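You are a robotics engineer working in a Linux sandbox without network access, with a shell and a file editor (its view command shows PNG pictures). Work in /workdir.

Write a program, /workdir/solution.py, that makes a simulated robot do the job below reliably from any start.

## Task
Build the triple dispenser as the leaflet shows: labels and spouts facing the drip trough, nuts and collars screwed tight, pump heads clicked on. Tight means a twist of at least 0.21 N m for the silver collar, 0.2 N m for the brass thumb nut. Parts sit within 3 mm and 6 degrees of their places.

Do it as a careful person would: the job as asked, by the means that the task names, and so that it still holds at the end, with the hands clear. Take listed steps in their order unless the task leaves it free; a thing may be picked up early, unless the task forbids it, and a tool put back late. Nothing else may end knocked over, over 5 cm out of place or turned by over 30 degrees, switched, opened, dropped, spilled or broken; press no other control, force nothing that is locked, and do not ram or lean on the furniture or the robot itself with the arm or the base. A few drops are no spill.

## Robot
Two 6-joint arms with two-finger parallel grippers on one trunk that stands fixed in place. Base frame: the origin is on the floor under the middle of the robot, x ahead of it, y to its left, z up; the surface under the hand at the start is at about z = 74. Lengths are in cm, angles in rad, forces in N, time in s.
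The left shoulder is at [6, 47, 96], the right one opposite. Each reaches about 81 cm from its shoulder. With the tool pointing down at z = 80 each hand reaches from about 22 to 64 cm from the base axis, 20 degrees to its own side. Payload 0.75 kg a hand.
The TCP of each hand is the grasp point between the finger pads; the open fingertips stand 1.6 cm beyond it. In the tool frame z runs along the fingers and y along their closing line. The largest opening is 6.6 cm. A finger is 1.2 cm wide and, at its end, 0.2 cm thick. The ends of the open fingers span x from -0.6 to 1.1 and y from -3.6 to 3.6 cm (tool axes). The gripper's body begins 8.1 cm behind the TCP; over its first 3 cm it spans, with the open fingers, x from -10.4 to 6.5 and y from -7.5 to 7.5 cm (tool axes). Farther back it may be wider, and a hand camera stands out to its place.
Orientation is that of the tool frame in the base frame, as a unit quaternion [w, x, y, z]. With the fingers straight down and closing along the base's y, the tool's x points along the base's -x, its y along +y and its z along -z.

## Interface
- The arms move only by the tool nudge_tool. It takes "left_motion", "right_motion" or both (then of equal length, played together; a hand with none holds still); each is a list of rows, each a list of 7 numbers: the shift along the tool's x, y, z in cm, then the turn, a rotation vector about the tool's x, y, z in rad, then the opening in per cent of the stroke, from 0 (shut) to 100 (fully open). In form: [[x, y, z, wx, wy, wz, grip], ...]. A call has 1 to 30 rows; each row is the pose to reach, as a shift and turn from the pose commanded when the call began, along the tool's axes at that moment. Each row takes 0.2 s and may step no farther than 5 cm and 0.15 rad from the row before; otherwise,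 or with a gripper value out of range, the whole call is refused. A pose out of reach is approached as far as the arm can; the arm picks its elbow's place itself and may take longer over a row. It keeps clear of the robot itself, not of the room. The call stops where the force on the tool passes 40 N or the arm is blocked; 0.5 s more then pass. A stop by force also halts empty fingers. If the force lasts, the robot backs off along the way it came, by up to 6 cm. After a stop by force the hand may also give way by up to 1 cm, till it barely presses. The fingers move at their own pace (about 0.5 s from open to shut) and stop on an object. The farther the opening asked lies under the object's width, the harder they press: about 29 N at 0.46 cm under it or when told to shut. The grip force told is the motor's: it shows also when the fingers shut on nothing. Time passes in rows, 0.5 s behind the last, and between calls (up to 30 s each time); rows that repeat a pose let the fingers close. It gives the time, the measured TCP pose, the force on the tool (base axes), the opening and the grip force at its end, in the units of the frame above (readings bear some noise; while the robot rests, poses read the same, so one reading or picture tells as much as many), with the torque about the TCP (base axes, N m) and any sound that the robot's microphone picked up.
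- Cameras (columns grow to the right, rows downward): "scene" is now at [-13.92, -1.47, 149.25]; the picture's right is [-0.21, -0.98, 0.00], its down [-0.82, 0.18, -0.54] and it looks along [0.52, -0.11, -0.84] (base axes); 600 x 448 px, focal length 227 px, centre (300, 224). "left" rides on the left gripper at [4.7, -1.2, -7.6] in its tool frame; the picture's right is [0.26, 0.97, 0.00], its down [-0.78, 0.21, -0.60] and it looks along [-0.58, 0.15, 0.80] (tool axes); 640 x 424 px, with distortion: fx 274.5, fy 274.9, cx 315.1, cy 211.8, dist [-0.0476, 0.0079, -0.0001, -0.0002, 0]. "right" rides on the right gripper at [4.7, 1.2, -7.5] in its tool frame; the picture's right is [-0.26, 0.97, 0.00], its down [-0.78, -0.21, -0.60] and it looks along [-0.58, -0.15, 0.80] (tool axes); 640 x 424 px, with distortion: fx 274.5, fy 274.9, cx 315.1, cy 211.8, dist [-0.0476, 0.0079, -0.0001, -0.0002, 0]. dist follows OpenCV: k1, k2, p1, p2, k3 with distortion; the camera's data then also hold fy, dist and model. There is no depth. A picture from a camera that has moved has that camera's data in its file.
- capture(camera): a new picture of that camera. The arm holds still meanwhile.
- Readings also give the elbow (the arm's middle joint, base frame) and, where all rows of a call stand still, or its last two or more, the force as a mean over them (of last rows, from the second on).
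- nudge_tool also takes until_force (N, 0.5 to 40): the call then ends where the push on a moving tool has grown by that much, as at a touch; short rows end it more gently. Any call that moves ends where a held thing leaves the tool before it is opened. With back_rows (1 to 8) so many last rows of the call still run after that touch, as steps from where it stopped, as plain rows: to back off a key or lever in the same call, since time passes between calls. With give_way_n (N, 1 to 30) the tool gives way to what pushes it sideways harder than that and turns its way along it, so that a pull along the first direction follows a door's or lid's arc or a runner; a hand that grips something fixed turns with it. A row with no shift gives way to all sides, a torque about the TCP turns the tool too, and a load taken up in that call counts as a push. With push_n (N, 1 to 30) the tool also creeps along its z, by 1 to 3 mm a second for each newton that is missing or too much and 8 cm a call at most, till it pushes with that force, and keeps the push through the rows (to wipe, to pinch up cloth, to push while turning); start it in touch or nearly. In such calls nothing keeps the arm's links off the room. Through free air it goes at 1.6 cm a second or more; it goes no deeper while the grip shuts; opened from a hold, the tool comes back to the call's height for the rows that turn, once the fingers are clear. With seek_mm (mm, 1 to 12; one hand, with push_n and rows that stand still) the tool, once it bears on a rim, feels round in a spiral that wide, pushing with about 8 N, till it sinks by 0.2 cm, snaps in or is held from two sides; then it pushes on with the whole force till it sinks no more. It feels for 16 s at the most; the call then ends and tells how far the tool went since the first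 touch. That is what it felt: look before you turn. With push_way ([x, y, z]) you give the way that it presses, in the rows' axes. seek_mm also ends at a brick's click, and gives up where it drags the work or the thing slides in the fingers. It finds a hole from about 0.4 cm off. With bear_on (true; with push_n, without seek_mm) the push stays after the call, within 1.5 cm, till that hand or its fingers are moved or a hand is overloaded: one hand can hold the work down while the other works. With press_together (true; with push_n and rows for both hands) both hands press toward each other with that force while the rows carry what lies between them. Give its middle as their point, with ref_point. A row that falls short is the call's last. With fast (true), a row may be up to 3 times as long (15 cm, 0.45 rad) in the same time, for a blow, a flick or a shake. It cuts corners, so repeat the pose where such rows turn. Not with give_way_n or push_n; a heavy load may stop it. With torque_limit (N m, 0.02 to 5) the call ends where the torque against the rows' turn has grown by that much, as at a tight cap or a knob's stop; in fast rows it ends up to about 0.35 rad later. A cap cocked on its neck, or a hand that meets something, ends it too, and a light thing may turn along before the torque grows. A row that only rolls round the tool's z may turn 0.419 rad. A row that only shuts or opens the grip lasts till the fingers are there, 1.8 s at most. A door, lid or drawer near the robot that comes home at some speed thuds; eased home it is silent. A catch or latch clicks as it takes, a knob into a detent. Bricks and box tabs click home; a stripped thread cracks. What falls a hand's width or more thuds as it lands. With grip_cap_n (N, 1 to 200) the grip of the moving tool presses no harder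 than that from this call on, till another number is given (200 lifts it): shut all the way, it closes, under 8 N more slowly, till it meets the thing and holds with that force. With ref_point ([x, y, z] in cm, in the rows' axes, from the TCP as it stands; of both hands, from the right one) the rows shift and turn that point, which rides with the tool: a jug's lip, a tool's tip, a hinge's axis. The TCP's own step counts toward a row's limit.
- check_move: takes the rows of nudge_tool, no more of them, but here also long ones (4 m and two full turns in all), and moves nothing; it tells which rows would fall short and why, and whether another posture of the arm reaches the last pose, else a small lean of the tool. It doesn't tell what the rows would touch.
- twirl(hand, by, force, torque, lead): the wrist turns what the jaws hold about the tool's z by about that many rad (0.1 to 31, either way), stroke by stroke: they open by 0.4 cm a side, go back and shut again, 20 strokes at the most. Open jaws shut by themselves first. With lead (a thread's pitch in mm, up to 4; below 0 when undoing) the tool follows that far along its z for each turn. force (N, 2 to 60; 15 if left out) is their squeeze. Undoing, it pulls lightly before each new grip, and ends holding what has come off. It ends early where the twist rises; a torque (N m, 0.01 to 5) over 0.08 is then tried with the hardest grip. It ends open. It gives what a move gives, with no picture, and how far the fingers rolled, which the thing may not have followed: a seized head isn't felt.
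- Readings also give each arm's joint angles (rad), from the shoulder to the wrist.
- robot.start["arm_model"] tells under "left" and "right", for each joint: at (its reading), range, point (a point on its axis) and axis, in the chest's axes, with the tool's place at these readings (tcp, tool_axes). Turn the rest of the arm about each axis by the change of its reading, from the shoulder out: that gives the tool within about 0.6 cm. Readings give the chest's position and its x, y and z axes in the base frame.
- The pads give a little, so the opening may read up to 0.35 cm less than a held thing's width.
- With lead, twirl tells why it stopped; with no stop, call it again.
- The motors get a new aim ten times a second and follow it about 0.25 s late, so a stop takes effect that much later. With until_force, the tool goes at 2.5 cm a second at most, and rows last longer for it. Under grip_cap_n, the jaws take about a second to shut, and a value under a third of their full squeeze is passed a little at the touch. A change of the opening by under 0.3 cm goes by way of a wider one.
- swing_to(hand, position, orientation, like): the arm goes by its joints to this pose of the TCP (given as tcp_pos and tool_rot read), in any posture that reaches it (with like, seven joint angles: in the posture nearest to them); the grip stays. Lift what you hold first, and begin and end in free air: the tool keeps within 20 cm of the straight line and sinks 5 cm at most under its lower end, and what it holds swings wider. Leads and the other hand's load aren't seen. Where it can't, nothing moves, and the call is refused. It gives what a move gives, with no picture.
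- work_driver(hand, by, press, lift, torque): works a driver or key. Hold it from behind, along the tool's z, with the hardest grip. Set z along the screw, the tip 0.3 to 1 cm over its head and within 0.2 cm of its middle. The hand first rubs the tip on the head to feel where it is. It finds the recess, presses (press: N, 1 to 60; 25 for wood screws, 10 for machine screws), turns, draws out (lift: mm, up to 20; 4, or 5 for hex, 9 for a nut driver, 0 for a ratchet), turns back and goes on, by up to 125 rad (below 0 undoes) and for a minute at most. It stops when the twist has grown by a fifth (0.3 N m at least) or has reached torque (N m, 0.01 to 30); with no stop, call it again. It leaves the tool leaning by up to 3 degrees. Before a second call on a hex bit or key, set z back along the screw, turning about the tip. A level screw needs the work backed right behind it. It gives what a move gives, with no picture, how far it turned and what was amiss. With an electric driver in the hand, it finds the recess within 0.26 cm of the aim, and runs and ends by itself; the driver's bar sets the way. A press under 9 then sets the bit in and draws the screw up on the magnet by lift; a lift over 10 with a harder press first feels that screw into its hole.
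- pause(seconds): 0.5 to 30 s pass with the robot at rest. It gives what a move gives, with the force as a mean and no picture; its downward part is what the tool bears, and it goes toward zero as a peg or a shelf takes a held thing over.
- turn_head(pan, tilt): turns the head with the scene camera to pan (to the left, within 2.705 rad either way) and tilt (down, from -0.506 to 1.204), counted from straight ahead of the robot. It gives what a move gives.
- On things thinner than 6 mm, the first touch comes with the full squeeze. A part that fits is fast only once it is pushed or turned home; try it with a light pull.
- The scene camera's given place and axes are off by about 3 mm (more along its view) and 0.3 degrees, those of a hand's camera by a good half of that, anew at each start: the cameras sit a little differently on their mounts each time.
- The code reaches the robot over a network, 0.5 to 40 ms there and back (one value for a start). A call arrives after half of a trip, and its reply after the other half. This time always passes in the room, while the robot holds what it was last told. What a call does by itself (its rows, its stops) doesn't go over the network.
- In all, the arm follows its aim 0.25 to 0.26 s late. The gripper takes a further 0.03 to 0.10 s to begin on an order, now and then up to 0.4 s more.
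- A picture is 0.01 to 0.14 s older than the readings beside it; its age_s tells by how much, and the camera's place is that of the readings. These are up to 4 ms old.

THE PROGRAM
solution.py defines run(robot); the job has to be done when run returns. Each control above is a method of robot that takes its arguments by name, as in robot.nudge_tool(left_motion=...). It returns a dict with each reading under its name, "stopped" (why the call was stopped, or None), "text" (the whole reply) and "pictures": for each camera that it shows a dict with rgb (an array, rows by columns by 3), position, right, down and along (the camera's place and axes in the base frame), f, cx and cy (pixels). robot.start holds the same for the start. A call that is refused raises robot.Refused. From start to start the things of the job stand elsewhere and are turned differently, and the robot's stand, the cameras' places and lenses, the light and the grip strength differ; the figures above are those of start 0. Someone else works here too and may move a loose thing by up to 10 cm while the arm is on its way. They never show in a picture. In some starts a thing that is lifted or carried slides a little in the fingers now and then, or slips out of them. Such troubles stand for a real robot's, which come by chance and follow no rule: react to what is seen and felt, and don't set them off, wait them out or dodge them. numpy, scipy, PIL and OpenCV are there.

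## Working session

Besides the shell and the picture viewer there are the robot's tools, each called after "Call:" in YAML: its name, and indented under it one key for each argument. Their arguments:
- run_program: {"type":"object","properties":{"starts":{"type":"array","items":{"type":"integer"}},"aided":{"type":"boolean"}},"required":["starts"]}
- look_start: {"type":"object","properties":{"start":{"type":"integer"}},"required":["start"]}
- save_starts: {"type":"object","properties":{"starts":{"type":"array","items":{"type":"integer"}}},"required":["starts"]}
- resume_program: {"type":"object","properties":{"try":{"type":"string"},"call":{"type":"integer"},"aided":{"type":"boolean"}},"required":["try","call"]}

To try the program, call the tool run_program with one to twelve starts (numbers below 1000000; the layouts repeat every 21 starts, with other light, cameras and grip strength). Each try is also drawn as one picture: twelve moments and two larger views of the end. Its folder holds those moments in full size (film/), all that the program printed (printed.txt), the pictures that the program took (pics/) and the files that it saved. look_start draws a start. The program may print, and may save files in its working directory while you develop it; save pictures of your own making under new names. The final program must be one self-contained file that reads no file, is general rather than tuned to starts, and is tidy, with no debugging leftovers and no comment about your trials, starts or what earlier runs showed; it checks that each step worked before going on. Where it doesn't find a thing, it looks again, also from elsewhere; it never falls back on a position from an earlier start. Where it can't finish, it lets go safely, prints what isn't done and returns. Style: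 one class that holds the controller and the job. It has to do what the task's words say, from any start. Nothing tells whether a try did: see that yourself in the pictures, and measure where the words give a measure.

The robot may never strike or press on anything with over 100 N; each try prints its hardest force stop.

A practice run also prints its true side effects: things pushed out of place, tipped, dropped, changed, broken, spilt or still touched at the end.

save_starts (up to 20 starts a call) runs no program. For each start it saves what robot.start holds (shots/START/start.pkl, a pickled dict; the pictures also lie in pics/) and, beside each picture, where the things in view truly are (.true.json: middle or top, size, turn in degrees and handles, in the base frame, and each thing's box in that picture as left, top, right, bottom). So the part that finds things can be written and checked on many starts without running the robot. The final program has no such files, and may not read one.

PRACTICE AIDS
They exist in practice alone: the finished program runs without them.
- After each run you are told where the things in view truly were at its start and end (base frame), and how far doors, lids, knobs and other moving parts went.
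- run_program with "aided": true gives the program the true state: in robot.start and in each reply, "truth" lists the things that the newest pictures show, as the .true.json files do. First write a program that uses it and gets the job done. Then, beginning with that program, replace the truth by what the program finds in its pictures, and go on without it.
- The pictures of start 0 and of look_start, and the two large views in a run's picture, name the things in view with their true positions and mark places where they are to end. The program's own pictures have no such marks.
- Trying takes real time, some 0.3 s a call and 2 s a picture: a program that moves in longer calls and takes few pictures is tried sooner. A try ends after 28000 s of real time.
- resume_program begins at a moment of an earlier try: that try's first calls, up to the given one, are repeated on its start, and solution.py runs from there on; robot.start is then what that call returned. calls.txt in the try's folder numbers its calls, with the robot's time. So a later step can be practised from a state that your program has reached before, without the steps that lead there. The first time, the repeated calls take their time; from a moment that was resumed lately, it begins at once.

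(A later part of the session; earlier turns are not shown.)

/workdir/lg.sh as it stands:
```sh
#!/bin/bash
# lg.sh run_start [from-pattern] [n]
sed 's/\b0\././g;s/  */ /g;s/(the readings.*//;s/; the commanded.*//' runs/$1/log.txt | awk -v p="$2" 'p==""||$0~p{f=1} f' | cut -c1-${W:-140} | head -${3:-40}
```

Call:
run_program:
  starts: [18,10,2,6,12]
  aided: true

```text
start 18: the program ran to its end; ended at 1188 s after 679 calls; force stops 0; side effects: none; picture: runs/015_start18/film.png
truly, at the start (base frame, cm): dispenser rack middle [53.1, -0.2, 80.2], turned -89.0 degrees; shampoo bottle middle [36.2, 48.1, 80.3], turned 83.0 degrees; white pump middle [64.7, -25.9, 81.5], turned 86.0 degrees; conditioner bottle middle [56.2, 20.7, 80.3], turned 52.0 degrees; white pump middle [64.3, -31.3, 81.5], turned 86.0 degrees; body wash bottle middle [48.5, 39.3, 80.3], turned 166.0 degrees; white pump middle [63.9, -36.8, 81.5], turned 86.0 degrees; spacer sleeve middle [46.3, 28.2, 78.3], turned 61.0 degrees; spacer sleeve middle [41.6, 39.1, 78.3], turned 113.0 degrees; lock bar middle [64.6, 3.9, 75.6], turned -89.0 degrees; drip trough middle [36.2, 1.8, 75.3], turned 62.0 degrees; drip grid middle [34.5, -29.4, 75.7], turned -99.0 degrees; silver collar middle [55.9, -27.6, 74.9], turned 71.0 degrees; black pump head middle [52.9, -20.7, 75.0], turned 38.0 degrees; silver collar middle [31.9, -12.4, 74.9], turned -9.0 degrees; black pump head middle [49.4, -33.2, 75.0], turned 21.0 degrees
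truly, at the end (base frame, cm): dispenser rack middle [34.9, -8.3, 80.2], turned -91.0 degrees; shampoo bottle middle [36.2, 48.1, 80.3], turned 83.0 degrees; white pump middle [64.5, -25.9, 81.5], turned 86.0 degrees; conditioner bottle middle [56.2, 20.7, 80.3], turned 52.0 degrees; white pump middle [64.1, -31.3, 81.5], turned 86.0 degrees; body wash bottle middle [37.1, -15.3, 81.1], turned -91.0 degrees; white pump middle [37.1, -15.3, 84.1], turned 118.0 degrees; spacer sleeve middle [36.8, -21.1, 80.5], turned -6.0 degrees; spacer sleeve middle [37.4, 4.4, 80.5], turned 66.0 degrees; lock bar middle [64.6, 3.9, 75.6], turned -89.0 degrees; drip trough middle [37.0, 24.3, 75.3], turned 68.0 degrees; drip grid middle [36.9, -38.3, 75.7], turned -111.0 degrees; silver collar middle [55.9, -27.6, 74.9], turned 71.0 degrees; black pump head middle [35.4, -15.3, 90.7], turned -90.0 degrees; silver collar middle [32.1, -30.9, 74.9], turned -27.0 degrees; black pump head middle [49.4, -33.2, 75.0], turned 21.0 degrees
>gr >tr >he >he >co D D >bo bo >sl sl sl <there is no way to move the bar> <there is no way to move the bar> <there is no way to move the bar> <there is no way to move the bar> <there is no way to move the bar> <there is no way to move the bar> FAIL there is no way to move the bar >nu <the nut is not where it should be> seek:nut <the nut is not where it should be> seek:nut <the fingers do not get around the nut> nu pu <the right arm was stopped in row 1 (right hand): the held thing left the tool; the commanded pose is now the measured one> co ~ he | real 2124 cpu 259

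start 10: the program ran to its end; ended at 1875 s after 1176 calls; force stops 0; side effects: none; picture: runs/015_start10/film.png
truly, at the start (base frame, cm): dispenser rack middle [47.2, -5.2, 80.2], turned 95.0 degrees; shampoo bottle middle [32.3, 8.2, 80.3], turned -169.0 degrees; white pump middle [57.5, -33.6, 81.5], turned 87.0 degrees; conditioner bottle middle [46.9, 38.6, 80.3], turned 30.0 degrees; white pump middle [57.3, -39.1, 81.5], turned 87.0 degrees; body wash bottle middle [51.4, 16.7, 80.3], turned 114.0 degrees; white pump middle [57.0, -44.6, 81.5], turned 87.0 degrees; spacer sleeve middle [46.3, 30.2, 78.3], turned 118.0 degrees; spacer sleeve middle [37.5, 38.3, 78.3], turned 128.0 degrees; lock bar middle [63.7, -2.3, 75.6], turned -85.0 degrees; drip trough middle [32.6, -8.1, 75.3], turned -87.0 degrees; drip grid middle [31.9, -39.8, 75.7], turned 109.0 degrees; silver collar middle [42.5, -31.4, 74.9], turned 172.0 degrees; black pump head middle [72.2, -28.1, 75.0], turned -98.0 degrees; silver collar middle [26.9, -5.4, 74.9], turned 176.0 degrees; black pump head middle [30.2, -24.0, 75.0], turned 137.0 degrees
truly, at the end (base frame, cm): dispenser rack middle [44.4, -8.2, 80.2], turned 114.0 degrees; shampoo bottle middle [45.2, -15.5, 81.1], turned 112.0 degrees; white pump middle [57.4, -33.6, 81.5], turned 86.0 degrees; conditioner bottle middle [46.9, 38.6, 80.3], turned 30.0 degrees; white pump middle [57.0, -39.1, 81.5], turned 86.0 degrees; body wash bottle middle [51.4, 16.7, 80.3], turned 114.0 degrees; spacer sleeve middle [47.6, -20.8, 80.5], turned 101.0 degrees; spacer sleeve middle [37.2, 2.5, 80.5], turned 111.0 degrees; lock bar middle [63.2, 0.4, 75.6], turned -88.0 degrees; drip trough middle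 [37.3, -57.9, 75.3], turned 158.0 degrees; drip grid middle [31.9, -39.8, 75.7], turned 109.0 degrees; silver collar middle [42.5, -31.4, 74.9], turned 172.0 degrees; black pump head middle [72.2, -28.1, 75.0], turned -98.0 degrees; silver collar middle [26.9, -5.4, 74.9], turned 176.0 degrees; black pump head middle [65.8, -48.5, 75.0], turned 106.0 degrees; silver collar middle [45.2, -15.5, 87.0], turned 90.0 degrees
>sh >tr >he D D D D >sh sh >sl ~ sl ~ sl <the bar was not caught> <the fingers do not get around the bar> <the bar was not caught> <the fingers do not get around the bar> <there is no way to move the bar> <there is no way to move the bar> FAIL there is no way to move the bar ~ <the nut was not caught on its thread> <the nut was not caught on its thread> <the nut was not caught on its thread> <the nut was not caught on its thread> nu pu ~ co <the head is not where it should be> seek:head <the head is not to be found> seek:head <the head is not to be found> seek:head <the head is not to be found> seek:head <the head is not to be found> seek:head <the head is not to be found> FAIL the head is not to be found | real 3414 cpu 368

start 2: the program ran to its end; ended at 1040 s after 610 calls; force stops 0; side effects: none; picture: runs/015_start2/film.png
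truly, at the start (base frame, cm): dispenser rack middle [45.8, 6.7, 80.2], turned -92.0 degrees; shampoo bottle middle [44.2, 28.6, 80.3], turned 175.0 degrees; white pump middle [57.2, -14.6, 81.5], turned 82.0 degrees; conditioner bottle middle [58.2, 43.2, 80.3], turned 165.0 degrees; white pump middle [56.4, -20.1, 81.5], turned 82.0 degrees; body wash bottle middle [34.2, 28.5, 80.3], turned -122.0 degrees; white pump middle [55.7, -25.5, 81.5], turned 82.0 degrees; spacer sleeve middle [29.8, 39.5, 78.3], turned 125.0 degrees; spacer sleeve middle [48.8, 34.8, 78.3], turned 105.0 degrees; lock bar middle [58.4, 7.3, 75.6], turned -83.0 degrees; drip trough middle [33.4, 2.4, 75.3], turned -97.0 degrees; drip grid middle [32.1, -29.1, 75.7], turned -77.0 degrees; silver collar middle [26.7, 17.1, 74.9], turned 23.0 degrees; black pump head middle [51.4, -35.2, 75.0], turned 160.0 degrees; silver collar middle [47.8, -12.3, 74.9], turned -115.0 degrees; black pump head middle [40.2, -41.1, 75.0], turned -60.0 degrees
truly, at the end (base frame, cm): dispenser rack middle [33.4, -7.3, 80.2], turned -91.0 degrees; shampoo bottle middle [44.2, 28.6, 80.3], turned 175.0 degrees; white pump middle [57.2, -14.6, 81.5], turned 82.0 degrees; conditioner bottle middle [58.2, 43.2, 80.3], turned 165.0 degrees; white pump middle [56.4, -20.1, 81.5], turned 82.0 degrees; body wash bottle middle [35.6, -14.4, 81.1], turned -91.0 degrees; white pump middle [35.6, -14.4, 84.1], turned 100.0 degrees; spacer sleeve middle [36.0, 5.5, 80.5], turned 86.0 degrees; spacer sleeve middle [35.5, -20.1, 80.5], turned 104.0 degrees; lock bar middle [35.6, -7.3, 85.0], turned -91.0 degrees; drip trough middle [43.0, 43.9, 75.3], turned 45.0 degrees; drip grid middle [29.6, -38.5, 75.7],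 turned -90.0 degrees; silver collar middle [26.7, 17.1, 74.9], turned 23.0 degrees; black pump head middle [51.4, -35.2, 75.0], turned 160.0 degrees; silver collar middle [45.3, -23.4, 74.9], turned -131.0 degrees; black pump head middle [33.9, -14.3, 90.7], turned -91.0 degrees
>gr >tr >co D D ~ bo >sl sl ~ ~ sl ~ ~ ~ ba <the fingers do not get around the nut> <the fingers do not get around the nut> <the fingers do not get around the nut> <the fingers do not get around the nut> <the fingers do not get around the nut> <the fingers do not get around the nut> FAIL the fingers do not get around the nut pu co he | real 1947 cpu 215

start 6: the program ran to its end; ended at 1419 s after 832 calls; force stops 0; side effects: none; picture: runs/015_start6/film.png
truly, at the start (base frame, cm): dispenser rack middle [47.5, -1.0, 80.2], turned -87.0 degrees; shampoo bottle middle [60.6, 15.0, 80.3], turned -13.0 degrees; white pump middle [50.2, -28.3, 81.5], turned 83.0 degrees; conditioner bottle middle [26.3, 18.3, 80.3], turned 166.0 degrees; white pump middle [49.5, -33.8, 81.5], turned 83.0 degrees; body wash bottle middle [63.9, 23.9, 80.3], turned -65.0 degrees; white pump middle [48.9, -39.3, 81.5], turned 83.0 degrees; spacer sleeve middle [29.3, 35.0, 78.3], turned 69.0 degrees; spacer sleeve middle [35.2, 37.0, 78.3], turned 81.0 degrees; lock bar middle [61.1, -4.6, 75.6], turned -89.0 degrees; drip trough middle [34.9, 6.3, 75.3], turned -78.0 degrees; drip grid middle [38.0, -27.6, 75.7], turned 113.0 degrees; silver collar middle [70.3, -33.5, 74.9], turned -29.0 degrees; black pump head middle [65.1, -51.0, 75.0], turned -18.0 degrees; silver collar middle [57.8, -24.6, 74.9], turned 3.0 degrees; black pump head middle [51.7, -49.3, 75.0], turned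 -14.0 degrees
truly, at the end (base frame, cm): dispenser rack middle [33.2, -7.9, 80.2], turned -92.0 degrees; shampoo bottle middle [60.6, 15.0, 80.3], turned -13.0 degrees; white pump middle [50.2, -28.3, 81.5], turned 83.0 degrees; conditioner bottle middle [26.3, 18.3, 80.3], turned 166.0 degrees; white pump middle [49.5, -33.8, 81.5], turned 83.0 degrees; body wash bottle middle [35.2, -14.9, 81.1], turned -93.0 degrees; white pump middle [35.2, -14.9, 84.1], turned 114.0 degrees; spacer sleeve middle [34.9, -20.7, 80.5], turned 97.0 degrees; lock bar middle [35.5, -7.9, 85.0], turned -93.0 degrees; drip trough middle [47.8, 26.9, 75.3], turned 45.0 degrees; drip grid middle [32.4, -33.1, 75.7], turned 45.0 degrees; silver collar middle [35.2, -14.9, 87.0], turned -12.0 degrees; black pump head middle [33.5, -14.8, 90.7], turned -92.0 degrees; silver collar middle [57.8, -24.6, 74.9], turned 3.0 degrees; black pump head middle [51.7, -49.3, 75.0], turned -14.0 degrees; silver collar middle [61.1, -31.1, 74.9], turned -5.0 degrees
>gr >tr D ~ ~ ~ ~ <the body wash does not go in> ~ ~ bo >sl sl ~ ~ sl >ba <the fingers do not get around the bar> ba >nu <the fingers do not get around the nut> ~ <the nut was not caught on its thread> nu pu co he | real 2586 cpu 270

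start 12: the program ran to its end; ended at 1268 s after 656 calls; force stops 0; side effects: none; picture: runs/015_start12/film.png
truly, at the start (base frame, cm): dispenser rack middle [42.3, 6.0, 80.2], turned 101.0 degrees; shampoo bottle middle [62.5, 46.8, 80.3], turned 25.0 degrees; white pump middle [55.5, -27.4, 81.5], turned 72.0 degrees; conditioner bottle middle [54.1, 46.8, 80.3], turned -104.0 degrees; white pump middle [53.7, -32.7, 81.5], turned 72.0 degrees; body wash bottle middle [45.7, 36.1, 80.3], turned -6.0 degrees; white pump middle [52.0, -37.9, 81.5], turned 72.0 degrees; spacer sleeve middle [33.9, 43.6, 78.3], turned 123.0 degrees; spacer sleeve middle [38.3, 34.6, 78.3], turned 58.0 degrees; lock bar middle [58.6, 4.5, 75.6], turned -85.0 degrees; drip trough middle [36.3, -15.4, 75.3], turned 178.0 degrees; drip grid middle [29.1, -30.6, 75.7], turned -93.0 degrees; silver collar middle [43.1, -36.4, 74.9], turned 102.0 degrees; black pump head middle [52.3, -47.6, 75.0], turned -138.0 degrees; silver collar middle [51.0, -17.1, 74.9], turned 81.0 degrees; black pump head middle [37.4, -33.9, 75.0], turned 13.0 degrees
truly, at the end (base frame, cm): dispenser rack middle [37.4, -6.0, 80.2], turned 91.0 degrees; shampoo bottle middle [35.4, -13.0, 81.1], turned 91.0 degrees; white pump middle [55.5, -27.4, 81.5], turned 72.0 degrees; conditioner bottle middle [54.1, 46.8, 80.3], turned -104.0 degrees; white pump middle [53.8, -32.7, 81.5], turned 72.0 degrees; body wash bottle middle [45.7, 36.1, 80.3], turned -6.0 degrees; white pump middle [35.4, -13.1, 84.1], turned 101.0 degrees; spacer sleeve middle [34.8, 6.7, 80.5], turned 64.0 degrees; spacer sleeve middle [35.5, -18.8, 80.5], turned 14.0 degrees; lock bar middle [35.2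, -6.0, 85.0], turned -89.0 degrees; drip trough middle [37.7, -55.5, 75.3], turned 158.0 degrees; drip grid middle [28.0, -35.4, 75.7], turned -89.0 degrees; silver collar middle [35.4, -13.0, 87.0], turned -176.0 degrees; black pump head middle [37.1, -13.0, 90.7], turned 91.0 degrees; silver collar middle [51.0, -17.1, 74.9], turned 81.0 degrees; black pump head middle [37.4, -33.9, 75.0], turned 13.0 degrees
<the grid slipped from the fingers> seek:grid >tr D >sh <the fingers do not get around the shampoo> sh >sl ~ sl ~ sl ~ ~ ~ ~ <the bar does not go all the way in> ba >nu <the fingers do not get around the nut> <the fingers do not get around the nut> <the fingers do not get around the nut> <the fingers do not get around the nut> <the fingers do not get around the nut> <the fingers do not get around the nut> FAIL the fingers do not get around the nut <the fingers do not get around the pump> <the fingers do not get around the pump> <the pump is not where it should be> seek:stand pu ~ co ~ he | real 2229 cpu 228
```

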